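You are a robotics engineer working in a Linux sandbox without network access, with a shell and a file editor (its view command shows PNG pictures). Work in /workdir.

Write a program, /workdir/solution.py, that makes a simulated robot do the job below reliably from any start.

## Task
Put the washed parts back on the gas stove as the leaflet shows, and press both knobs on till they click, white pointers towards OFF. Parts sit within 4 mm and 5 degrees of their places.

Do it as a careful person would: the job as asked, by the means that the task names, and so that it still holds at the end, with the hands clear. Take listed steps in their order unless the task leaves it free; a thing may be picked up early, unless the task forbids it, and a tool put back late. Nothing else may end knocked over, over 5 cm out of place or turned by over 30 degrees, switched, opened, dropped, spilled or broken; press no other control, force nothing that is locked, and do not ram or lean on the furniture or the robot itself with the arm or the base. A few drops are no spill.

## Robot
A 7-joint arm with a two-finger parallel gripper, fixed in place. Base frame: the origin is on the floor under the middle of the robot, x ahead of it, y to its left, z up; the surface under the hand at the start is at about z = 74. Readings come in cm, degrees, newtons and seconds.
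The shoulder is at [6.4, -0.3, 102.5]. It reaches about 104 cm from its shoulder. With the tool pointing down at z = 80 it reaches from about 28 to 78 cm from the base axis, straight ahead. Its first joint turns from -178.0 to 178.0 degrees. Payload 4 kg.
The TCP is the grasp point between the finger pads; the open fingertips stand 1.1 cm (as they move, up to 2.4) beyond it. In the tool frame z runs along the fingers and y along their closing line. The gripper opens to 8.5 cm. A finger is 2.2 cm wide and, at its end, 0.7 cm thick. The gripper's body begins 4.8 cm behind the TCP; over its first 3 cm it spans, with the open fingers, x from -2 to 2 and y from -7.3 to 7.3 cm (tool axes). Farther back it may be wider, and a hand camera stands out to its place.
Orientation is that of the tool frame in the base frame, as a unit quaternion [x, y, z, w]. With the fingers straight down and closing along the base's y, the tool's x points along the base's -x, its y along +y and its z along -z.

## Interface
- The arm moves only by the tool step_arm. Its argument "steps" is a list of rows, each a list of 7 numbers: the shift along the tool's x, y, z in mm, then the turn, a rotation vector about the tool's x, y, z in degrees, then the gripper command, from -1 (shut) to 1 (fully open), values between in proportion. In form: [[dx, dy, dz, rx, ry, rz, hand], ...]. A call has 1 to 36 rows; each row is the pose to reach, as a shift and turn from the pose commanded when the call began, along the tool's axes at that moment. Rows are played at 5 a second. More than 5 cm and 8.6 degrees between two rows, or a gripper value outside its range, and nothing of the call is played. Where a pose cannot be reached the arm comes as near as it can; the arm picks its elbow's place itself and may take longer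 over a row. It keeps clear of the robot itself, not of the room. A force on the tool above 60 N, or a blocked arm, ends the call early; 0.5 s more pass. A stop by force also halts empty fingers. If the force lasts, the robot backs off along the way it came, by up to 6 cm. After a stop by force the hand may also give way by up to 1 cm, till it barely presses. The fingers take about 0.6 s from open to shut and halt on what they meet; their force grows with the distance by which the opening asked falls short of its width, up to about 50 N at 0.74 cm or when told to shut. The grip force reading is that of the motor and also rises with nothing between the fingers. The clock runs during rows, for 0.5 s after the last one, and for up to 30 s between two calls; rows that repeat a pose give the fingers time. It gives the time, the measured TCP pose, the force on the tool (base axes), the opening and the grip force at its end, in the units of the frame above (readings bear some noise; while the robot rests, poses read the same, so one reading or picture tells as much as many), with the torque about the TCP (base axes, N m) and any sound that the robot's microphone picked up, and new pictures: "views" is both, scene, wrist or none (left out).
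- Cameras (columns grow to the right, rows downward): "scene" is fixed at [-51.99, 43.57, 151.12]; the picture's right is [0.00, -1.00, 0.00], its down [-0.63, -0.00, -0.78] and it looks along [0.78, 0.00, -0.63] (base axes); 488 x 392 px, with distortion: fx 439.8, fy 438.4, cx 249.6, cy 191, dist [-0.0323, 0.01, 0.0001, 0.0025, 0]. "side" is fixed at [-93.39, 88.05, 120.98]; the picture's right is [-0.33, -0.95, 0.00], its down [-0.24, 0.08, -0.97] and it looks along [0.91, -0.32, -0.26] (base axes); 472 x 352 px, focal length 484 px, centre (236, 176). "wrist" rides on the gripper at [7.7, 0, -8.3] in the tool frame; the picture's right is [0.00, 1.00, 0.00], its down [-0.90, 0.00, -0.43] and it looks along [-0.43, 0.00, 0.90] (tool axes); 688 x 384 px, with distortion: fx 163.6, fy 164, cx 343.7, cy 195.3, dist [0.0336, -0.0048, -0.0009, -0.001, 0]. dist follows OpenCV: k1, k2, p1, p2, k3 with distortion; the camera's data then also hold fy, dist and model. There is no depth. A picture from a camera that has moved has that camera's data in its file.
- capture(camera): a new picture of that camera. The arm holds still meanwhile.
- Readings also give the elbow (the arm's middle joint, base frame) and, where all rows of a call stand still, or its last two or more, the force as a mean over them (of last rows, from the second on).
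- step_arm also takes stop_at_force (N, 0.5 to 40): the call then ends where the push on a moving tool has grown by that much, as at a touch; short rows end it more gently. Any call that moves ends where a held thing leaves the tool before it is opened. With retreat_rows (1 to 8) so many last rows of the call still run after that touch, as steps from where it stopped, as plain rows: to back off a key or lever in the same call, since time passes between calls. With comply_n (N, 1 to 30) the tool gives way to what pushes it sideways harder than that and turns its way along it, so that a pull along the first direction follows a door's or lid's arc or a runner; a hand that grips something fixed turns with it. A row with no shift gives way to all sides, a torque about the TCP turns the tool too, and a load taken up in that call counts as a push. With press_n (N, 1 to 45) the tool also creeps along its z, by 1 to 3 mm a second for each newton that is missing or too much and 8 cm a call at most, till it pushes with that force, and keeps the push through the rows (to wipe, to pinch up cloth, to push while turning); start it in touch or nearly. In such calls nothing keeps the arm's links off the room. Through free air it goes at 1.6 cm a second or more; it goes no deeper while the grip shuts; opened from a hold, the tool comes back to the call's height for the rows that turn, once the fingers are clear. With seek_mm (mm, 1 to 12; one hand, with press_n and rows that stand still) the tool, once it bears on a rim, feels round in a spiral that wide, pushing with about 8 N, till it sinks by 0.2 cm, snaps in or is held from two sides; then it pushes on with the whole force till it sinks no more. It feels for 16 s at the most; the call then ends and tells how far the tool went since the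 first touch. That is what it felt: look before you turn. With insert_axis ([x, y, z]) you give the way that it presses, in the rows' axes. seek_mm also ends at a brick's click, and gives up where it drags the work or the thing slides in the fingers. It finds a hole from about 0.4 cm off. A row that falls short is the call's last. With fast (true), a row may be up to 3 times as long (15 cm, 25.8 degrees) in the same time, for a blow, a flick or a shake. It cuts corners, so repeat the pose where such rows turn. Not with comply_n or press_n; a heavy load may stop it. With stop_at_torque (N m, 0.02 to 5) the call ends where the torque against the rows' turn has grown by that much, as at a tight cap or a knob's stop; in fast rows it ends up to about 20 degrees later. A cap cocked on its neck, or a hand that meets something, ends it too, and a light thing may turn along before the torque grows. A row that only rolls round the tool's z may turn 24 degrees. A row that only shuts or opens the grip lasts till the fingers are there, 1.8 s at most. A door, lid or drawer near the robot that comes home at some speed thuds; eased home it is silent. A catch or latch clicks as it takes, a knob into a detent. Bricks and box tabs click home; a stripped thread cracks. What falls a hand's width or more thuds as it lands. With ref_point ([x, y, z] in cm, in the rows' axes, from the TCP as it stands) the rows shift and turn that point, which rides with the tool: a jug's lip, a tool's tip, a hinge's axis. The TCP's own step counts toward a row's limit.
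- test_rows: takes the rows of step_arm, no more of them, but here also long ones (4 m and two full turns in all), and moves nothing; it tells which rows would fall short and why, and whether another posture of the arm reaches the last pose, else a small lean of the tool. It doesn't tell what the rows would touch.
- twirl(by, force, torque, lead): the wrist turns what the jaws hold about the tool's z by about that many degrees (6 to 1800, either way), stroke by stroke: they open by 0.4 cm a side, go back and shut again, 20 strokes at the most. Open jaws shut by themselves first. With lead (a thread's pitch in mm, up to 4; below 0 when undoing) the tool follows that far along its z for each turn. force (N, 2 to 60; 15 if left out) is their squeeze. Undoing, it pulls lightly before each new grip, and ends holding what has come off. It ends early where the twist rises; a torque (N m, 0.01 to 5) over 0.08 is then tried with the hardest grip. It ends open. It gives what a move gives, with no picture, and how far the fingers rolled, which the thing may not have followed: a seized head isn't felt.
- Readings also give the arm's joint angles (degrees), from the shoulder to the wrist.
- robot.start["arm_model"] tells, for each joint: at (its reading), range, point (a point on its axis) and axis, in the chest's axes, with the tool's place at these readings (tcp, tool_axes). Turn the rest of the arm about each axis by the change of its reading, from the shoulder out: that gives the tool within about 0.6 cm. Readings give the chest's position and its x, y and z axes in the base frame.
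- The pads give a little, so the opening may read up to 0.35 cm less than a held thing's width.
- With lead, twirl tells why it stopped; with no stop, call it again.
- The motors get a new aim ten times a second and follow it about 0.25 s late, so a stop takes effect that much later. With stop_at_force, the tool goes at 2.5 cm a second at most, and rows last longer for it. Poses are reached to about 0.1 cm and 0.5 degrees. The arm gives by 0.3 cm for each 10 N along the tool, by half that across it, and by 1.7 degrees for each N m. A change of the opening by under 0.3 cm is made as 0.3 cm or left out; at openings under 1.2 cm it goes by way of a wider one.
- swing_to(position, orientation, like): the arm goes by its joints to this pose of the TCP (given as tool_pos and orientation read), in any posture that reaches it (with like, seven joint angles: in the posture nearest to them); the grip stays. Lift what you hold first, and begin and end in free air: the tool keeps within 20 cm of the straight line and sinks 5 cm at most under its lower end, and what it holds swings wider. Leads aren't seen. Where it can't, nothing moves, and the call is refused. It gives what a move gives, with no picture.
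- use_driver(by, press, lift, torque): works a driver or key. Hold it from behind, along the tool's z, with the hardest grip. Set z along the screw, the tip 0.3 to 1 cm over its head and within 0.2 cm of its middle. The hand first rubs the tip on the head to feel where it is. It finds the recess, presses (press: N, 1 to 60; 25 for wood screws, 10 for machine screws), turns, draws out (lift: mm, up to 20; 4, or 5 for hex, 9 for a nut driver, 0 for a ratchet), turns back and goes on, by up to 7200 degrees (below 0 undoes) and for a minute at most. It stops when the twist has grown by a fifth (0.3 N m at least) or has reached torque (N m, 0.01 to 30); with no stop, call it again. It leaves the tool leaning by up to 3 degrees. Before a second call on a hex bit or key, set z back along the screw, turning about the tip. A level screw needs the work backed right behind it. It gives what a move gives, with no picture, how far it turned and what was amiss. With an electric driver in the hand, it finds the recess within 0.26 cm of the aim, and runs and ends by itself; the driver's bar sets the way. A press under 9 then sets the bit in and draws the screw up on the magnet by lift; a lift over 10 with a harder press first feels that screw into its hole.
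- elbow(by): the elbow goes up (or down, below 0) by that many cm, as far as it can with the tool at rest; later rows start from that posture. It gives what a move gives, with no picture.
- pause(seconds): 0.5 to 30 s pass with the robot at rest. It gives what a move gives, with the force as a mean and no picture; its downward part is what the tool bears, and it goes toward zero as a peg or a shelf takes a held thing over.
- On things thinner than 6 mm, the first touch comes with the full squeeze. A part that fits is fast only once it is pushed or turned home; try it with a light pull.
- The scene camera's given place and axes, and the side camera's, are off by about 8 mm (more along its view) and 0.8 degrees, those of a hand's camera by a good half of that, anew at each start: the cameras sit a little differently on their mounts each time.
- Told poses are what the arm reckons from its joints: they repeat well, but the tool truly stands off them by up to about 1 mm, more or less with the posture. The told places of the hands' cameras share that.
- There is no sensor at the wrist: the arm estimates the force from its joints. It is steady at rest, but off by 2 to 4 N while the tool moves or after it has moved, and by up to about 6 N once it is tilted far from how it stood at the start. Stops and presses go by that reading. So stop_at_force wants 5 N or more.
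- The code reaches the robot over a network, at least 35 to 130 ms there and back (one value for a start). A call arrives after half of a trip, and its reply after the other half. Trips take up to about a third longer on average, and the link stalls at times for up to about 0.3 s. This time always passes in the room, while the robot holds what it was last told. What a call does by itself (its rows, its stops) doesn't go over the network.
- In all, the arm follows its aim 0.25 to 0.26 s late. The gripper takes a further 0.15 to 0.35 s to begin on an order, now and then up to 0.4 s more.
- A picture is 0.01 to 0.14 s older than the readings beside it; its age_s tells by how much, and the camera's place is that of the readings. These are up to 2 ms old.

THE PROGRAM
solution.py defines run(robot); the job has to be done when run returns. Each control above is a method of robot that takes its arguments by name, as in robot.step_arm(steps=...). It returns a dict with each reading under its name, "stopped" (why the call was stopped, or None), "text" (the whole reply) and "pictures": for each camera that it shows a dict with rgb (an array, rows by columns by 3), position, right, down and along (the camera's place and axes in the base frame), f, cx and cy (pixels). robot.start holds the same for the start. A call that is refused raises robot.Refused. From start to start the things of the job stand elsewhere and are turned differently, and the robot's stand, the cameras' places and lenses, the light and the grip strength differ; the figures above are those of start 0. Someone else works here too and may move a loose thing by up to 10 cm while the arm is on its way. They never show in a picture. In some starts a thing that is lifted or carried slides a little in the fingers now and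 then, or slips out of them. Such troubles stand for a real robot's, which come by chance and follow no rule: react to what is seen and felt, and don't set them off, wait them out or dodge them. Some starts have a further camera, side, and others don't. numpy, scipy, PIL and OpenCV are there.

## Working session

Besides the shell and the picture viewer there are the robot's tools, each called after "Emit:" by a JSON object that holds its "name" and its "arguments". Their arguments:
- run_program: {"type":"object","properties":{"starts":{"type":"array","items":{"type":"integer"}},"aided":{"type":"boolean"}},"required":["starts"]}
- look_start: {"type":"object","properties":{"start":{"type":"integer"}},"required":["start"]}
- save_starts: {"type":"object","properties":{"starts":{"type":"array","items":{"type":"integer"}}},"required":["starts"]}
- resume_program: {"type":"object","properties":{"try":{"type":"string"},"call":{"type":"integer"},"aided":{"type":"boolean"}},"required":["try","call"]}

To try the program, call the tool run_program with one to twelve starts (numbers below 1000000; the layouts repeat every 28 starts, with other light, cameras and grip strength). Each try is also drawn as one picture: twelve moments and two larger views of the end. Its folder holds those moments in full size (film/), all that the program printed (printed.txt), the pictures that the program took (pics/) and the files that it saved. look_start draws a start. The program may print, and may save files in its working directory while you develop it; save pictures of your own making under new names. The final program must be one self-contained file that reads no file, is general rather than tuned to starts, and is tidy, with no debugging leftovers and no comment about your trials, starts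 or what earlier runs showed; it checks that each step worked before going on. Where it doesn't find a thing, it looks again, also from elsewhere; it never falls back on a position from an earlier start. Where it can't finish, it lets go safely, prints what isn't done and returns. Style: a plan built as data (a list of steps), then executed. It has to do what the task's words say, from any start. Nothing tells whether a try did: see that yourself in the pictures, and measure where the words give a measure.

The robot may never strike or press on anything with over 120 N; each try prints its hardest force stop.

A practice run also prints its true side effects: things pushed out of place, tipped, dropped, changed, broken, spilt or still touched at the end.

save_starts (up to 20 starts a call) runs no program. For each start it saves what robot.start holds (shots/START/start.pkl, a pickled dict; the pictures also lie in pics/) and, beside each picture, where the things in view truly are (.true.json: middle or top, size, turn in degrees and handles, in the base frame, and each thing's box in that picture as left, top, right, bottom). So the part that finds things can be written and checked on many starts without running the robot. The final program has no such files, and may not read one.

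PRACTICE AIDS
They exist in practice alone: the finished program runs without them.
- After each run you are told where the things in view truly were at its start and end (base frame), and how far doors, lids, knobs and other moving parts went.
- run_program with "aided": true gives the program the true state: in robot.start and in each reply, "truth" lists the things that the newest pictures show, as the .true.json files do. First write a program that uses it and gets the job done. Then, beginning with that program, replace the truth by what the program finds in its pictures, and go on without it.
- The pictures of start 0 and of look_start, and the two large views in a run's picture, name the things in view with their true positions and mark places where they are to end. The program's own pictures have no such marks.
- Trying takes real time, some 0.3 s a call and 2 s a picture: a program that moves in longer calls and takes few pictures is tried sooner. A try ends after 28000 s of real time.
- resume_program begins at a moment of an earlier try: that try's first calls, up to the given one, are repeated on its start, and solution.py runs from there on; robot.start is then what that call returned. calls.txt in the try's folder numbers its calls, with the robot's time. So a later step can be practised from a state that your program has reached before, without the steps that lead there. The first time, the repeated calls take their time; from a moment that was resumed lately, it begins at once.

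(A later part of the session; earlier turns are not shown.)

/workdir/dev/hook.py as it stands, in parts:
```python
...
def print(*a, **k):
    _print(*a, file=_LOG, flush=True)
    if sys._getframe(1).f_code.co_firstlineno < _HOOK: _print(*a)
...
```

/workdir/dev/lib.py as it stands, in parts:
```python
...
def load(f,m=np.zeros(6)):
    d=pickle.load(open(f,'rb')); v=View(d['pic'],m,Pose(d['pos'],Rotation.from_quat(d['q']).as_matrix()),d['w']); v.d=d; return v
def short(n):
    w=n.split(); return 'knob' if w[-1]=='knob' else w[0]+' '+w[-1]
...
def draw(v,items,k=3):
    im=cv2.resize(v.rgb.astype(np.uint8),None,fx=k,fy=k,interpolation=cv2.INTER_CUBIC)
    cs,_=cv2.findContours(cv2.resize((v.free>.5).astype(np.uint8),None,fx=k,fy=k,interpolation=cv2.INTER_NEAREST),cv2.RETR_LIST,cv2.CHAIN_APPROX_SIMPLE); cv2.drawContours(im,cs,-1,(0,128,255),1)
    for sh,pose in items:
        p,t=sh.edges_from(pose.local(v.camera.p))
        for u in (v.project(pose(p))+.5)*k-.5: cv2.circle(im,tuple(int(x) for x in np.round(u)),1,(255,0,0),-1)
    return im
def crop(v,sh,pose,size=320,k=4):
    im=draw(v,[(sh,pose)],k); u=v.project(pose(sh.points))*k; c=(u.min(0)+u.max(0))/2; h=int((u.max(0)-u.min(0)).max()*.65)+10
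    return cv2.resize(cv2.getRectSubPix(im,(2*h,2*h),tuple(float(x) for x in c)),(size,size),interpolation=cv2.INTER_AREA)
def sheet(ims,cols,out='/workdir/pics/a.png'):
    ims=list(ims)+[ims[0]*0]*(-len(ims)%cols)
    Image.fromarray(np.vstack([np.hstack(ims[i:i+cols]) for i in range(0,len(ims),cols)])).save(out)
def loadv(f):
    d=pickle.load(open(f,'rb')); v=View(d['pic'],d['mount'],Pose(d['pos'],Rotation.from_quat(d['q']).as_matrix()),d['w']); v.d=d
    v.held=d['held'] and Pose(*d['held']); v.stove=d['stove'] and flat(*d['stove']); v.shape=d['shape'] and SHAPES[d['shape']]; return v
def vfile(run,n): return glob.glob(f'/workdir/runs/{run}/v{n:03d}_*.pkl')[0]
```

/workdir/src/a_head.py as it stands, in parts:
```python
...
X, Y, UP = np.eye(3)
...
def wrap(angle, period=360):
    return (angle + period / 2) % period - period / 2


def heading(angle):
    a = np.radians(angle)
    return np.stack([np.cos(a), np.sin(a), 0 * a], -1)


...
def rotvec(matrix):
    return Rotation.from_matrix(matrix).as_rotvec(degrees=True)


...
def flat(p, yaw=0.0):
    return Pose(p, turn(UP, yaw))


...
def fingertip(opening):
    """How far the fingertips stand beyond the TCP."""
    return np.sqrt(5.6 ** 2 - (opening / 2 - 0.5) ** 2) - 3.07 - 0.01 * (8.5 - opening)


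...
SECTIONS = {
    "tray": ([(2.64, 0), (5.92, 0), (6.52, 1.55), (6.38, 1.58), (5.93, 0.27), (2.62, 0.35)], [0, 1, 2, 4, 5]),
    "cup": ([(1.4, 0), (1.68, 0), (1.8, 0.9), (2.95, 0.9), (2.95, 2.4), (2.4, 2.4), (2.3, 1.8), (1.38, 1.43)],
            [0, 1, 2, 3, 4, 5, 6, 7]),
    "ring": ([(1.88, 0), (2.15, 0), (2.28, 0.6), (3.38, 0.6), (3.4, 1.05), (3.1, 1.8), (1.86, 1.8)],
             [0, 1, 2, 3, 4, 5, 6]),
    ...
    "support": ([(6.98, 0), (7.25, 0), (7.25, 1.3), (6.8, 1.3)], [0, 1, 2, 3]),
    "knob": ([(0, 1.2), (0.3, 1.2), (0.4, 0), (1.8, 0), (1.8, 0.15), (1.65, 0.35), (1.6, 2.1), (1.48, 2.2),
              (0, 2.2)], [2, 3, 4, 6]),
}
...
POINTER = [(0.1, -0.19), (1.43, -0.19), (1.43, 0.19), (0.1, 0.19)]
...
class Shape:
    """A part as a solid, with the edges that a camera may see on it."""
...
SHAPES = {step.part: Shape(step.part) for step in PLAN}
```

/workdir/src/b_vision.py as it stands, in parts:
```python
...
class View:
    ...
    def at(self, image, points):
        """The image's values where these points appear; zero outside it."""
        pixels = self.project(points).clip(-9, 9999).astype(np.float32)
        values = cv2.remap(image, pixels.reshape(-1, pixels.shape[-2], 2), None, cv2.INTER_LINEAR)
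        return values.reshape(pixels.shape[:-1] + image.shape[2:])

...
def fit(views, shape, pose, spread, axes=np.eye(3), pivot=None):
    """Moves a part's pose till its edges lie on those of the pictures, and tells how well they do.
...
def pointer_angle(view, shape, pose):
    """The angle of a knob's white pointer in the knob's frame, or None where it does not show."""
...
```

View /workdir/pics/a.png

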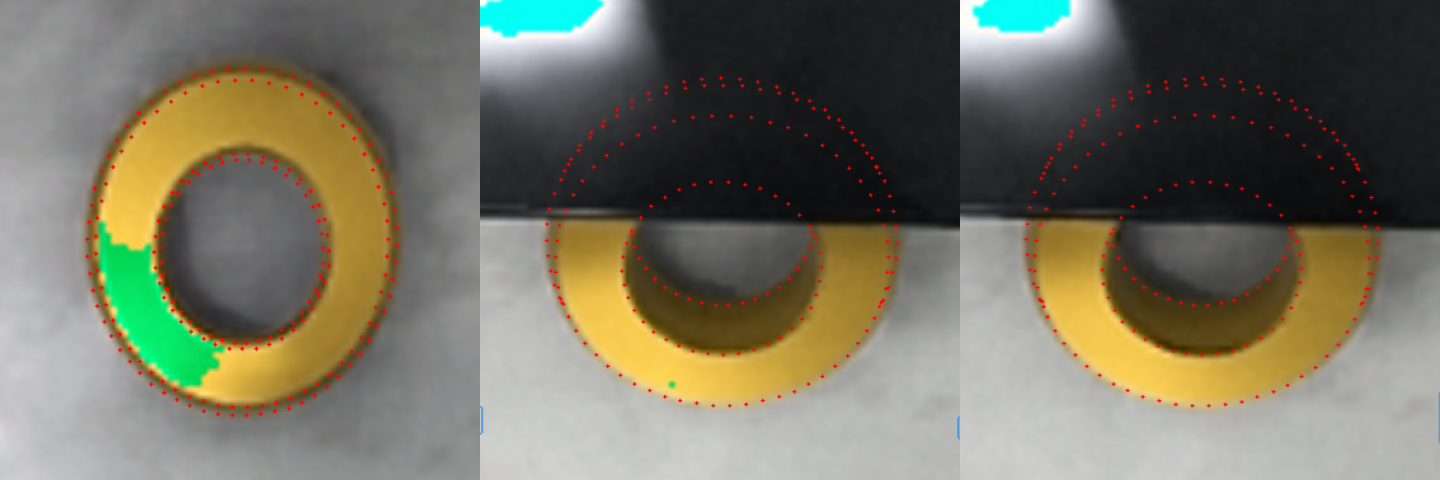

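```bash
cd /workdir && sed -i 's/im=cv2.resize(v.rgb.astype(np.uint8)/im=cv2.resize(v.rgb.clip(0,255).astype(np.uint8)/' dev/lib.py; for s in 9 11 15; do echo "--- $s"; sed -n '/== left knob/,$p' runs/013_start$s/log.txt | grep -v scan | cut -c1-230 | head -42; done
```

```text
--- 9
== left knob t=571.2 joints [-11.3, 45.6, 3.7, 58.3, -2.6, 76.1, 1.8]
  v100 take knob score 0.64 moved [ 0.01  0.03 -0.  ] [-0.   -0.   -0.11] | before err [-0.01 -0.05 -0.  ] tilt 0.0/0 yaw 0.4 | after err [ 0.01 -0.03 -0.  ] tilt 0.0/0 yaw 0.5
  grip w 3.28 f 46.7 tilt 180
  v101 measure_held knob score 0.63 moved [-0.06 -0.02 -0.02] [ 0.16  0.51 -0.06] | before err [ 0.02 -0.06 -0.11] tilt 0.1/0 yaw 1.5 | after err [ 0.05 -0.12 -0.09] tilt 0.7/0 yaw 1.6
  pointer err [ 0.02 -0.06 -0.11] tilt 0.1/0 yaw -2.1 -3.7
  v102 measure_held knob score 0.53 moved [-0.13 -0.    0.11] [ 0.13  1.18 -0.2 ] | before err [-0.05  0.01 -0.13] tilt 0.2/0 yaw -2.8 | after err [-0.09  0.15 -0.24] tilt 1.3/0 yaw -2.6
  pointer err [-0.05  0.01 -0.13] tilt 0.2/0 yaw -1.0 1.8
  follow feel {'stop_at_force': 7} stopped=stopped in row 15: the force on the tool changed by as much as was ask short [-0.03  0.02  0.6 ] F [1.0, -0.9, 0.5] w 3.28 t 611.1 {}
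  grip w 0.0 f 35.5 tilt 180
  follow feel {'stop_at_force': 7} stopped=stopped in row 9: the force on the tool changed by as much as was aske short [0.03 0.04 0.6 ] F [-1.1, 0.5, 1.4] w 0.0 t 620.9 {}
  follow press {'press_n': 18, 'insert_axis': [0.0015816425487839752, -0.0012237234385028986, 0.9999980004518982]} stopped= short [ 0.03  0.01 -0.02] F [-5.5, -1.0, 18.3] w 0.0 t 623.1 {'mean force': [-5.16, -0.71, 15.94]}
  follow press {'press_n': 30, 'insert_axis': [0.002447439536346177, 0.003163275609885337, 0.9999920018315808]} stopped= short [-0.05 -0.02 -0.12] F [-10.6, -0.6, 29.4] w 0.0 t 626.2 {'mean force': [-9.23, -0.64, 27.1], 'heard': '
  v105 check knob score 0.56 moved [-0.04 -0.01 -0.04] [ 0.05 -0.72 -0.95] | before err [ 0.05  0.01 -0.  ] tilt 0.0/0 yaw -0.9 | after err [0.02 0.01 0.03] tilt 0.7/0 yaw 0.1
  pointer err [0.02 0.01 0.03] tilt 0.7/0 yaw -0.1 -0.2
== right knob t=638.1 joints [1.9, 31.7, 0.1, 92.7, -0.2, 55.5, 0.5]
  v107 take knob score 0.65 moved [-0.02 -0.03 -0.  ] [ 0.   -0.    1.02] | before err [ 0.04 -0.04 -0.  ] tilt 0.0/0 yaw 1.1 | after err [ 0.02 -0.01 -0.  ] tilt 0.0/0 yaw 0.0
  grip w 3.32 f 46.7 tilt 180
  v108 measure_held knob score 0.59 moved [-0.08  0.05  0.15] [ 0.13  0.32 -0.04] | before err [-0.01  0.03 -0.03] tilt 0.0/0 yaw 0.0 | after err [-0.09 -0.02 -0.18] tilt 0.3/0 yaw 0.1
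  pointer err [-0.01  0.03 -0.03] tilt 0.0/0 yaw -4.4 -4.4
  v109 measure_held knob score 0.50 moved [-0.2   0.02  0.23] [ 0.23  1.23 -0.26] | before err [ 0.07 -0.04 -0.04] tilt 0.1/0 yaw -4.4 | after err [-0.08  0.12 -0.27] tilt 1.2/0 yaw -4.1
  pointer err [-0.08  0.12 -0.27] tilt 1.2/0 yaw -2.0 2.2
  follow feel {'stop_at_force': 7} stopped=stopped in row 9: the force on the tool changed by as much as was aske short [-0.01 -0.    1.48] F [0.7, -0.4, 0.8] w 3.32 t 670.7 {}
  v110 measure_held knob score 0.55 moved [-0.03 -0.02  0.04] [ 0.16 -1.41 -0.14] | before err [-0.15  0.21 -0.22] tilt 0.4/1 yaw -1.7 | after err [-0.14  0.22 -0.26] tilt 1.0/1 yaw -1.6
  pointer err [-0.14  0.22 -0.26] tilt 1.0/1 yaw -2.3 -0.7
  follow feel {'stop_at_force': 7} stopped=stopped in row 10: the force on the tool changed by as much as was ask short [-0.05  0.14  1.13] F [-1.9, 2.4, -0.8] w 3.32 t 677.4 {}
  grip w 0.0 f 34.5 tilt 179
  follow feel {'stop_at_force': 7} stopped=stopped in row 8: the force on the tool changed by as much as was aske short [0.04 0.01 0.6 ] F [-0.4, 0.8, 2.4] w 0.0 t 687.5 {}
  follow press {'press_n': 18, 'insert_axis': [-0.0027442530317390574, -0.005338382812288888, 0.999981985209857]} stopped= short [ 0.02  0.   -0.03] F [-3.8, 1.2, 17.6] w 0.0 t 689.6 {'mean force': [-3.48, 1.34, 15.79]}
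  follow press {'press_n': 30, 'insert_axis': [-0.002694230823121544, -0.0008647159848354436, 0.9999959966852552]} stopped= short [-0.05  0.05 -0.12] F [-8.3, 1.0, 29.4] w 0.0 t 692.8 {'mean force': [-7.75, 1.03, 27.13], 'heard': 
  v113 check knob score 0.53 moved [-0.03  0.03 -0.08] [-0.95 -1.11 -2.42] | before err [ 0.    0.02 -0.  ] tilt 0.0/0 yaw -4.9 | after err [-0.01  0.01  0.08] tilt 1.5/0 yaw -2.5
  pointer err [-0.01  0.01  0.08] tilt 1.5/0 yaw -0.4 2.1
right knob: it does not lie on its seat
  SEARCH v119 58s -> (array([  4.22, -11.89,   1.1 ]), 'err [-0.02  0.01 -0.15] tilt 0.0/0 yaw -1.2')
  v120 take knob score 0.56 moved [-0.13  0.01  0.  ] [-0.01 -0.01 -1.89] | before err [-0.02  0.01 -0.15] tilt 0.0/0 yaw -1.2 | after err [-0.15 -0.02 -0.15] tilt 0.0/0 yaw 0.7
  grip w 3.36 f 46.7 tilt 180
  follow move {} stopped= short [ 0.01 -0.05  0.04] F [-0.2, -1.0, 0.2] w 3.36 t 760.5 {'heard': 'pop'}
  v121 measure_held knob score 0.64 moved [-0.04 -0.01  0.13] [0.21 0.92 0.08] | before err [-0.14 -0.07 -0.11] tilt 0.2/1 yaw 0.7 | after err [-0.2  -0.08 -0.25] tilt 0.8/1 yaw 0.7
  pointer err [-0.14 -0.07 -0.11] tilt 0.2/1 yaw -0.9 -1.6
  v122 measure_held knob score 0.64 moved [-0.11 -0.01  0.14] [ 0.02  0.28 -0.25] | before err [-0.17 -0.07 -0.2 ] tilt 0.2/1 yaw -1.0 | after err [-0.28 -0.08 -0.34] tilt 0.4/1 yaw -0.8
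  pointer err [-0.17 -0.07 -0.2 ] tilt 0.2/1 yaw -1.0 -0.0
  follow feel {'stop_at_force': 7} stopped=stopped in row 16: the force on the tool changed by as much as was ask short [-0.1  -0.01  0.59] F [-0.8, -2.1, 0.1] w 3.36 t 769.2 {}
  grip w 0.0 f 37.3 tilt 180
--- 11
== left knob t=555.4 joints [33.6, 46.5, 5.6, 56.7, -4.4, 76.9, 2.3]
  v105 take knob score 0.67 moved [0.05 0.03 0.02] [ 0.04  0.   -0.09] | before err [-0.05 -0.01 -0.02] tilt 0.0/0 yaw 0.1 | after err [-0.05  0.05 -0.02] tilt 0.0/0 yaw 0.2
  grip w 3.29 f 48.7 tilt 156
  v106 measure_held knob score 0.63 moved [-0.15  0.02  0.17] [-0.11  0.52 -0.07] | before err [-0.08 -0.   -0.03] tilt 0.0/0 yaw 0.2 | after err [-0.03 -0.07 -0.25] tilt 0.5/0 yaw 0.3
  pointer err [-0.08 -0.   -0.03] tilt 0.0/0 yaw -6.4 -6.6
  v107 measure_held knob score 0.46 moved [-0.16 -0.01  0.14] [ 0.1   1.6  -0.09] | before err [-0.   -0.03  0.01] tilt 0.3/0 yaw -6.3 | after err [-0.12 -0.01 -0.19] tilt 1.9/0 yaw -6.1
  pointer err [-0.   -0.03  0.01] tilt 0.3/0 yaw -1.2 5.0
  follow feel {'stop_at_force': 7} stopped=stopped in row 14: the force on the tool changed by as much as was ask short [0.05 0.   0.72] F [-0.6, 1.5, 3.2] w 3.29 t 589.5 {}
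  grip w 0.0 f 36.0 tilt 156
  follow feel {'stop_at_force': 7} stopped=stopped in row 10: the force on the tool changed by as much as was ask short [-0.04  0.05  0.62] F [0.4, -0.4, 2.1] w 0.0 t 600.2 {}
  follow press {'press_n': 18, 'insert_axis': [-0.003961698253314825, 0.0005436841195265552, 0.9999920046453012]} stopped= short [ 0.01  0.02 -0.02] F [-2.7, -4.6, 17.3] w 0.0 t 602.3 {'mean force': [-2.36, -4.2, 15.75]}
  follow press {'press_n': 30, 'insert_axis': [-0.0014371635708017934, 0.004233536082000276, 0.9999900058166146]} stopped= short [ 0.    0.02 -0.03] F [-5.2, -8.0, 29.5] w 0.0 t 605.4 {'mean force': [-4.83, -7.54, 27.59]}
  follow press {'press_n': 45, 'insert_axis': [-0.0034180004697252114, 0.00450536436184832, 0.9999840093545278]} stopped= short [-0.03 -0.03 -0.12] F [-8.1, -12.4, 44.7] w 0.0 t 608.5 {'mean force': [-7.41, -11.18, 40.18], 'heard'
  follow move {} stopped= short [ 0.06 -0.03 -1.7 ] F [0.7, -1.0, 2.5] w 0.0 t 610.5 {}
left knob: the arm was held up on its way
  SEARCH v113 66s -> (array([ -4.17, -11.91,   1.1 ]), 'err [-0.01 -0.09 -0.17] tilt 0.0/0 yaw 1.9')
  v114 take knob score 0.55 moved [-0.07 -0.01  0.  ] [ 0.   -0.    0.58] | before err [-0.01 -0.09 -0.17] tilt 0.0/0 yaw 1.9 | after err [-0.06 -0.14 -0.17] tilt 0.0/0 yaw 1.3
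  grip w 3.31 f 48.2 tilt 180
  follow move {} stopped= short [-0.04  0.06  0.05] F [0.2, -0.6, 0.8] w 3.12 t 673.0 {'heard': 'pop'}
  v115 measure_held knob score 0.54 moved [0.24 0.   0.85] [0.28 1.42 0.05] | before err [-0.21 -0.18  0.78] tilt 0.2/0 yaw 1.3 | after err [-0.08 -0.02 -0.07] tilt 1.3/0 yaw 1.2
  pointer err [-0.08 -0.02 -0.07] tilt 1.3/0 yaw 0.5 -0.7
  v116 measure_held knob score 0.61 moved [-0.02  0.01  0.12] [0.06 1.47 0.15] | before err [-0.13 -0.04 -0.1 ] tilt 0.3/1 yaw 1.1 | after err [-0.15 -0.09 -0.22] tilt 1.8/1 yaw 0.9
  pointer err [-0.13 -0.04 -0.1 ] tilt 0.3/1 yaw 1.1 -0.0
  follow feel {'stop_at_force': 7} stopped=stopped in row 14: the force on the tool changed by as much as was ask short [-0.   -0.04  0.72] F [-0.3, -1.3, 2.5] w 3.12 t 680.1 {}
  grip w 0.0 f 39.8 tilt 179
  follow feel {'stop_at_force': 7} stopped=stopped in row 8: the force on the tool changed by as much as was aske short [0.05 0.04 0.59] F [0.9, -0.6, 1.9] w 0.0 t 687.8 {}
  follow press {'press_n': 18, 'insert_axis': [-0.0035987215646546005, 0.0026515844066055828, 0.9999900091017084]} stopped= short [ 0.01  0.02 -0.02] F [-2.7, -3.7, 18.5] w 0.0 t 690.0 {'mean force': [-2.11, -3.48, 15.79]}
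  follow press {'press_n': 30, 'insert_axis': [-0.0026515844066055828, -0.0035987215646546005, 0.9999900091017084]} stopped= short [ 0.01  0.01 -0.02] F [-5.0, -6.8, 29.4] w 0.0 t 693.0 {'mean force': [-4.61, -6.32, 27.45]}
  follow press {'press_n': 45, 'insert_axis': [-0.0026515844066055828, -0.0035987215646546005, 0.9999900091017084]} stopped= short [-0.04 -0.06 -0.1 ] F [-8.9, -12.6, 45.0] w 0.0 t 696.1 {'mean force': [-7.87, -10.96, 40.32], 'hea
  follow move {} stopped= short [ 0.04  0.01 -1.76] F [1.8, -0.8, 1.1] w 0.0 t 698.2 {}
left knob: the arm was held up on its way
  SEARCH v122 58s -> (array([ -4.19, -11.91,   1.1 ]), 'err [-0.03  0.03 -0.17] tilt 0.0/0 yaw -0.6')
  v123 take knob score 0.55 moved [-0.12  0.03  0.  ] [-0.    0.   -0.45] | before err [-0.03  0.03 -0.17] tilt 0.0/0 yaw -0.6 | after err [-0.08 -0.08 -0.17] tilt 0.0/0 yaw -0.1
  grip w 3.31 f 48.8 tilt 180
  follow move {} stopped= short [-0.01 -0.01 -0.08] F [2.0, -1.1, 2.0] w 3.12 t 754.8 {'heard': 'pop'}
  v124 measure_held knob score 0.56 moved [0.29 0.01 0.78] [ 0.15  1.48 -0.01] | before err [-0.19 -0.29  0.75] tilt 0.0/0 yaw 0.9 | after err [-0.02 -0.09 -0.03] tilt 1.5/0 yaw 0.9
  pointer err [-0.02 -0.09 -0.03] tilt 1.5/0 yaw 0.1 -0.7
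  v125 measure_held knob score 0.61 moved [-0.05 -0.01  0.1 ] [0.18 0.12 0.03] | before err [-0.06 -0.04 -0.11] tilt 0.4/2 yaw 0.6 | after err [-0.09 -0.08 -0.2 ] tilt 0.4/2 yaw 0.6
  pointer err [-0.06 -0.04 -0.11] tilt 0.4/2 yaw 0.3 -0.3
  follow feel {'stop_at_force': 7} stopped=stopped in row 14: the force on the tool changed by as much as was ask short [ 0.01 -0.02  0.72] F [1.4, 0.3, 1.8] w 3.12 t 763.5 {}
  grip w 0.0 f 38.4 tilt 179
  follow feel {'stop_at_force': 7} stopped=stopped in row 8: the force on the tool changed by as much as was aske short [ 0.01 -0.03  0.59] F [0.6, -1.1, 4.4] w 0.0 t 773.5 {}
--- 15
== left knob t=676.7 joints [35.5, 47.8, 1.6, 54.1, -1.1, 78.1, 0.6]
  v112 take knob score 0.67 moved [ 0.04 -0.01  0.02] [ 0.36  0.   -0.8 ] | before err [-0.06  0.01 -0.09] tilt 0.0/0 yaw -0.3 | after err [-0.08  0.05 -0.09] tilt 0.0/0 yaw 0.5
  grip w 3.24 f 39.9 tilt 156
  v113 measure_held knob score 0.61 moved [-0.15 -0.03  0.25] [ 0.17  0.93 -0.04] | before err [-0.01 -0.01 -0.11] tilt 0.1/0 yaw 1.4 | after err [-0.02 -0.06 -0.41] tilt 0.8/0 yaw 1.5
  pointer err [-0.02 -0.06 -0.41] tilt 0.8/0 yaw 1.6 0.0
  DROP at tool [-30.54 -15.33   6.8 ] stopped in row 13: t w 0.0 t 701.5
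left knob: it slipped out of the fingers
  SEARCH v119 46s -> (array([-33.65, -22.16,  -6.65]), 'err [-0.1  -0.01 -0.09] tilt 180.0/180 yaw 99.3')
  v120 take knob score 0.69 moved [-0.    0.06 -0.  ] [0. 0. 0.] | before err [-0.1  -0.01 -0.09] tilt 180.0/180 yaw 99.3 | after err [-0.04 -0.01 -0.09] tilt 180.0/180 yaw 99.3
  grip w 3.41 f 39.5 tilt 120
  v121 measure_held knob score 0.69 moved [-0.07  0.01  0.2 ] [ 0.03  0.49 -0.13] | before err [-0.05 -0.06 -0.08] tilt 180.0/180 yaw 99.3 | after err [-0.03  0.08 -0.24] tilt 179.5/180 yaw 99.4
  SET DOWN at [ 35.33 -18.59  -5.95] tilt 95
  follow feel {'stop_at_force': 6} stopped=stopped in row 14: the force on the tool changed by as much as was ask short [0.07 0.01 0.5 ] F [-0.2, 0.3, 2.0] w 3.36 t 773.1 {}
  SEARCH v127 45s -> (array([ 34.54, -19.05,  -6.08]), 'err [-0.03 -0.03 -0.12] tilt 94.3/94 yaw 80.9')
  v128 take knob score 0.43 moved [ 0. -0.  0.] [0. 0. 0.] | before err [-0.03 -0.03 -0.12] tilt 94.3/94 yaw 80.9 | after err [-0.03 -0.03 -0.12] tilt 94.3/94 yaw 80.9
  grip w 3.36 f 39.4 tilt 125
  v129 measure_held knob score 0.52 moved [ 0.27  0.02 -0.55] [ 0.14 -0.47  0.03] | before err [-0.05 -0.02 -0.1 ] tilt 94.3/94 yaw 80.9 | after err [-0.35 -0.03  0.44] tilt 93.8/94 yaw 81.9
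  SET DOWN at [-35.97  -8.94  -7.62] tilt 4
  follow feel {'stop_at_force': 6} stopped=stopped in row 12: the force on the tool changed by as much as was ask short [-0.07  0.05  0.92] F [-1.0, -1.1, 0.4] w 3.36 t 845.2 {}
  SEARCH v135 50s -> (array([-35.84,  -8.47,  -6.65]), 'err [-0.05 -0.02 -0.09] tilt 0.0/0 yaw -2.1')
  v136 take knob score 0.62 moved [-0.    0.02 -0.  ] [ 0.18 -0.   -1.24] | before err [-0.05 -0.02 -0.09] tilt 0.0/0 yaw -2.1 | after err [-0.04 -0.04 -0.09] tilt 0.0/0 yaw -0.8
  grip w 3.31 f 40.3 tilt 172
  v137 measure_held knob score 0.55 moved [-0.17  0.07  0.17] [-0.03  0.11  0.16] | before err [-0.16  0.08 -0.12] tilt 0.0/0 yaw -0.8 | after err [-0.21 -0.08 -0.31] tilt 0.1/0 yaw -1.0
  pointer err [-0.16  0.08 -0.12] tilt 0.0/0 yaw 1.1 1.9
  v138 measure_held knob score 0.56 moved [-0.06  0.05  0.17] [0.03 3.24 0.02] | before err [-0.05  0.01 -0.07] tilt 0.3/0 yaw 1.5 | after err [ 0.03 -0.07 -0.25] tilt 3.2/0 yaw 1.4
  pointer err [-0.05  0.01 -0.07] tilt 0.3/0 yaw 1.6 0.1
  follow feel {'stop_at_force': 7} stopped=stopped in row 13: the force on the tool changed by as much as was ask short [-0.06  0.02  0.71] F [-1.7, -1.7, 0.8] w 3.31 t 917.9 {}
  grip w 0.0 f 32.1 tilt 172
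  follow feel {'stop_at_force': 7} stopped=stopped in row 10: the force on the tool changed by as much as was ask short [ 0.05 -0.03  0.62] F [-0.3, -0.5, 1.8] w 0.0 t 928.9 {}
  follow press {'press_n': 18, 'insert_axis': [-0.005955595019538673, 0.0021278553058392043, 0.9999800013599077]} stopped= short [ 0.01  0.02 -0.04] F [-2.9, -5.2, 17.8] w 0.0 t 931.0 {'mean force': [-2.59, -4.58, 15.66]}
  follow press {'press_n': 30, 'insert_axis': [-0.005615629368461682, -0.0006799551229618845, 0.9999840010559304]} stopped= short [-0.04 -0.04 -0.11] F [-5.0, -9.0, 30.4] w 0.0 t 934.1 {'mean force': [-4.61, -8.37, 27.63], 'heard'
  v141 check knob score 0.56 moved [-0.02 -0.03 -0.03] [ 0.43 -0.39 -0.1 ] | before err [ 0.01 -0.04 -0.09] tilt 0.0/0 yaw 1.4 | after err [-0.02 -0.05 -0.06] tilt 0.6/0 yaw 1.5
  pointer err [-0.02 -0.05 -0.06] tilt 0.6/0 yaw -0.4 -2.0
== right knob t=943.9 joints [45.9, 35.6, -7.0, 86.1, 4.8, 58.4, -3.8]
  v143 take knob score 0.60 moved [-0.04 -0.05  0.01] [-0.04  0.   -0.27] | before err [-0.02  0.03 -0.09] tilt 0.0/0 yaw 0.4 | after err [-0.06 -0.02 -0.09] tilt 0.0/0 yaw 0.6
  grip w 3.29 f 40.0 tilt 172
  v144 measure_held knob score 0.62 moved [0.03 0.02 0.08] [0.01 1.29 0.01] | before err [-0.02 -0.01 -0.03] tilt 0.0/0 yaw 0.6 | after err [ 0.   -0.01 -0.12] tilt 1.3/0 yaw 0.6
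  pointer err [-0.02 -0.01 -0.03] tilt 0.0/0 yaw -1.3 -2.0
  v145 measure_held knob score 0.57 moved [-0.18  0.01  0.26] [0.1  0.93 0.09] | before err [-0.06  0.06 -0.09] tilt 0.0/0 yaw -1.2 | after err [-0.28  0.13 -0.32] tilt 1.0/0 yaw -1.3
  pointer err [-0.28  0.13 -0.32] tilt 1.0/0 yaw -0.0 1.3
  follow feel {'stop_at_force': 7} stopped=stopped in row 8: the force on the tool changed by as much as was aske short [-0.05  0.05  1.49] F [-1.4, 0.5, 2.7] w 3.29 t 976.9 {}
  v146 measure_held knob score 0.59 moved [-0.09 -0.    0.1 ] [ 0.01 -0.3   0.16] | before err [-0.25  0.11 -0.3 ] tilt 0.4/1 yaw 0.1 | after err [-0.34  0.15 -0.38] tilt 0.3/1 yaw -0.0
```

```bash
cd /workdir && cat > /tmp/t21.py <<'E'
exec(open('/workdir/dev/lib.py').read())
ims=[]
for run,n in (('013_start9',101),('013_start9',108),('013_start9',109),('013_start11',106),('013_start15',113),('013_start15',145)):
    v=loadv(vfile(run,n)); sh=SHAPES['knob']; pose=v.tool*v.held
    ims.append(crop(v,sh,pose,480,8))
sheet(ims,3)
E
python3 /tmp/t21.py
```

```text
(no output)
```

View /workdir/pics/a.png

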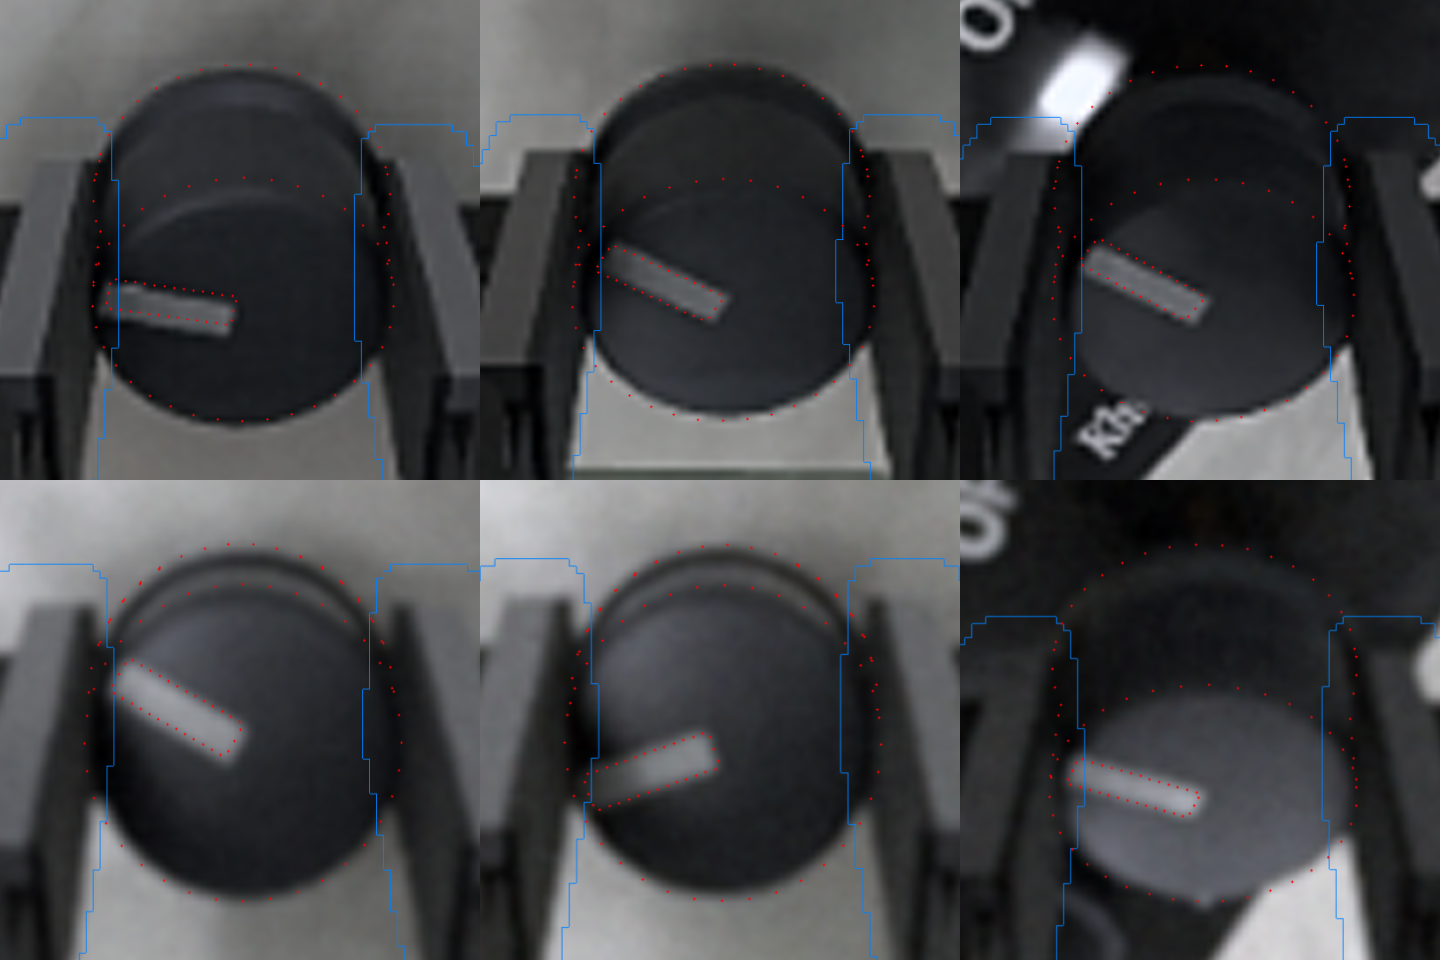

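```bash
cd /workdir && cat > /tmp/t22.py <<'E'
exec(open('/workdir/dev/lib.py').read())
V=[]
for f in sorted(glob.glob('/workdir/runs/01[23]_*/v*_measure_held.pkl')):
    d=pickle.load(open(f,'rb'))
    if d['shape']!='knob' or not d['truth']: continue
    v=loadv(f); p=v.tool*v.held
    ts=[t for t in d['truth'] if short(t['name'])=='knob']
    if not ts: continue
    t=min(ts,key=lambda t:np.linalg.norm(p(UP*1.1)-t['centre']))
    if t['tilt']>2: continue
    v.true=flat(np.array(t['centre'])-1.1*UP,t['yaw']+90); v.f=f
    if np.linalg.norm(v.true.p-p.p)>0.5: continue
    V.append(v)
print(len(V))
pickle.dump([v.f for v in V],open('/tmp/kv.pkl','wb'))
def trial(name,sec,rims=[2,3,4,6],ptr=None):
    global POINTER
    SECTIONS['knob']=(sec,rims)
    if ptr: POINTER=ptr
    sh=Shape('knob'); M=[];S=[]
    for v in V:
        pivot=v.tool(UP*(fingertip(v.d['w'])-0.5))
        p,s=fit([v],sh,v.true,(0.15,0.02,0.15,0.3,3,0.3),v.tool.R,pivot)
        M.append(np.r_[v.tool.R.T@(p.p-v.true.p),(v.tool.R.T@rotvec(p.R@v.true.R.T))[1]]);S.append(s)
    print(name,'score %.3f'%np.mean(S),'mean',np.mean(M,0),'sd',np.std(M,0),'max',np.abs(M).max(0),flush=True)
def sec(rs=1.8,zs=.15,rb=1.65,zb=.35,rt=1.6,zt=2.1,rf=1.48):
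    return [(0, 1.2), (0.3, 1.2), (0.4, 0), (rs, 0), (rs, zs), (rb, zb), (rt, zt), (rf, 2.2),(0, 2.2)]
trial('now',sec())
for k in (dict(rt=1.55,rf=1.45),dict(rt=1.5,rf=1.4),dict(rt=1.52,zt=2.15,rf=1.45),dict(rt=1.52,rf=1.42,rs=1.75),dict(rt=1.55,rf=1.45,rs=1.75),dict(rt=1.55,zt=2.05,rf=1.4,rs=1.75),dict(rt=1.55,rf=1.45,rs=1.7)):
    trial(k,sec(**k))
E
time python3 /tmp/t22.py
```

```text
57
now score 0.586 mean [-0.13  0.    0.19  0.82] sd [0.07 0.03 0.07 1.02] max [0.31 0.07 0.34 3.98]
{'rt': 1.55, 'rf': 1.45} score 0.596 mean [-0.1   0.    0.1  -0.08] sd [0.07 0.03 0.08 1.15] max [0.3  0.07 0.27 3.05]
{'rt': 1.5, 'rf': 1.4} score 0.603 mean [-0.07  0.01  0.   -0.99] sd [0.08 0.03 0.08 1.3 ] max [0.3  0.08 0.17 4.07]
{'rt': 1.52, 'zt': 2.15, 'rf': 1.45} score 0.601 mean [-0.1   0.    0.1  -0.07] sd [0.07 0.03 0.08 1.38] max [0.32 0.08 0.25 3.82]
{'rt': 1.52, 'rf': 1.42, 'rs': 1.75} score 0.601 mean [ 0.    0.   -0.02  0.13] sd [0.08 0.03 0.08 1.2 ] max [0.23 0.08 0.16 2.71]
{'rt': 1.55, 'rf': 1.45, 'rs': 1.75} score 0.597 mean [-0.01  0.    0.03  0.73] sd [0.08 0.03 0.08 1.05] max [0.25 0.07 0.2  3.13]
{'rt': 1.55, 'zt': 2.05, 'rf': 1.4, 'rs': 1.75} score 0.597 mean [ 0.01  0.01 -0.03  0.07] sd [0.08 0.03 0.08 0.97] max [0.23 0.07 0.2  2.18]
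{'rt': 1.55, 'rf': 1.45, 'rs': 1.7} score 0.594 mean [ 0.08  0.   -0.04  1.44] sd [0.08 0.03 0.08 1.04] max [0.27 0.07 0.18 3.65]
real	0m16.901s
user	0m15.291s
sys	0m1.533s
```

```bash
cd /workdir && python3 - <<'E'
import re
p='/workdir/src/a_head.py'; s=open(p).read()
old='''    "knob": ([(0, 1.2), (0.3, 1.2), (0.4, 0), (1.8, 0), (1.8, 0.15), (1.65, 0.35), (1.6, 2.1), (1.48, 2.2),
              (0, 2.2)], [2, 3, 4, 6]),'''
new='''    "knob": ([(0, 1.2), (0.3, 1.2), (0.4, 0), (1.75, 0), (1.75, 0.15), (1.65, 0.35), (1.55, 2.05), (1.4, 2.2),
              (0, 2.2)], [2, 3, 4, 6]),'''
assert old in s; open(p,'w').write(s.replace(old,new))
E
cat > /tmp/t23.py <<'E'
exec(open('/workdir/dev/lib.py').read())
def pointer2(view, shape, pose, lo=0.3, hi=1.25):
    angles, along, across = np.arange(0, 360, 3.0), np.linspace(lo, hi, 12), np.linspace(-0.4, 0.4, 41)
    light = view.at(view.grey, pose(heading(angles)[:, None] * along[:, None] + UP * shape.height)).mean(1)
    light = sum(np.roll(light, k) for k in range(-2, 3))
    if light.max() < 1.25 * (np.median(light) + 1):
        return None
    stripe = flat(UP * shape.height, angles[np.argmax(light)])
    for _ in range(3):
        light = view.at(view.grey, (pose * stripe)(along[:, None, None] * X + across[:, None] * Y))
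        rise = np.gradient(cv2.blur(light, (5, 1)), axis=1) * [[[1]], [[-1]]]
        weight = np.maximum(rise - 0.5 * rise.max(2, keepdims=True), 1e-6)
        slope, offset = np.polyfit(along, (weight @ across / weight.sum(2)).mean(0), 1)
        stripe = stripe * flat(offset * Y, np.degrees(np.arctan(slope)))
    return stripe.yaw
sh=SHAPES['knob']; R={}
for f in sorted(glob.glob('/workdir/runs/01[23]_*/v*.pkl')):
    who=f.split('_',2)[2][:-4]
    if who not in('measure_held','take','check'): continue
    d=pickle.load(open(f,'rb'))
    if d['shape']!='knob' or not d['truth']: continue
    v=loadv(f)
    ts=[t for t in d['truth'] if short(t['name'])=='knob']
    if not ts: continue
    t=min(ts,key=lambda t:np.linalg.norm(v.tool.p-t['centre']))
    if t['tilt']>2: continue
    p=flat(np.array(t['centre'])-1.1*UP,t['yaw']+90)
    q,s=fit([v],sh,p,(0.1,0.1,0,0,0,2))
    a=[pointer_angle(v,sh,p),pointer2(v,sh,p),pointer2(v,sh,p,.25,1.3),wrap(q.yaw-p.yaw),s]
    if None in a: print(f,a); continue
    R.setdefault(who,[]).append(a)
for k,a in R.items():
    a=np.array(a); a[:,:4]=wrap(a[:,:4]); print(k,len(a),'mean',a.mean(0),'sd',a.std(0),'max',np.abs(a).max(0),'min score',a[:,4].min())
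E
time python3 /tmp/t23.py
```

```text
take 35 mean [0.21 0.22 0.22 0.16 0.62] sd [0.68 0.57 0.53 0.67 0.03] max [1.74 1.51 1.43 1.4  0.66] min score 0.5385743901695674
measure_held 61 mean [-0.47 -0.08 -0.1  -0.12  0.6 ] sd [1.29 0.64 0.62 0.94 0.04] max [4.06 1.81 1.86 2.55 0.69] min score 0.4932363627099059
check 72 mean [-0.1  -0.19 -0.2   0.11  0.6 ] sd [0.41 0.44 0.42 1.39 0.04] max [1.21 1.13 1.24 2.66 0.69] min score 0.5299388820205115
real	0m19.654s
user	0m17.246s
sys	0m1.522s
```

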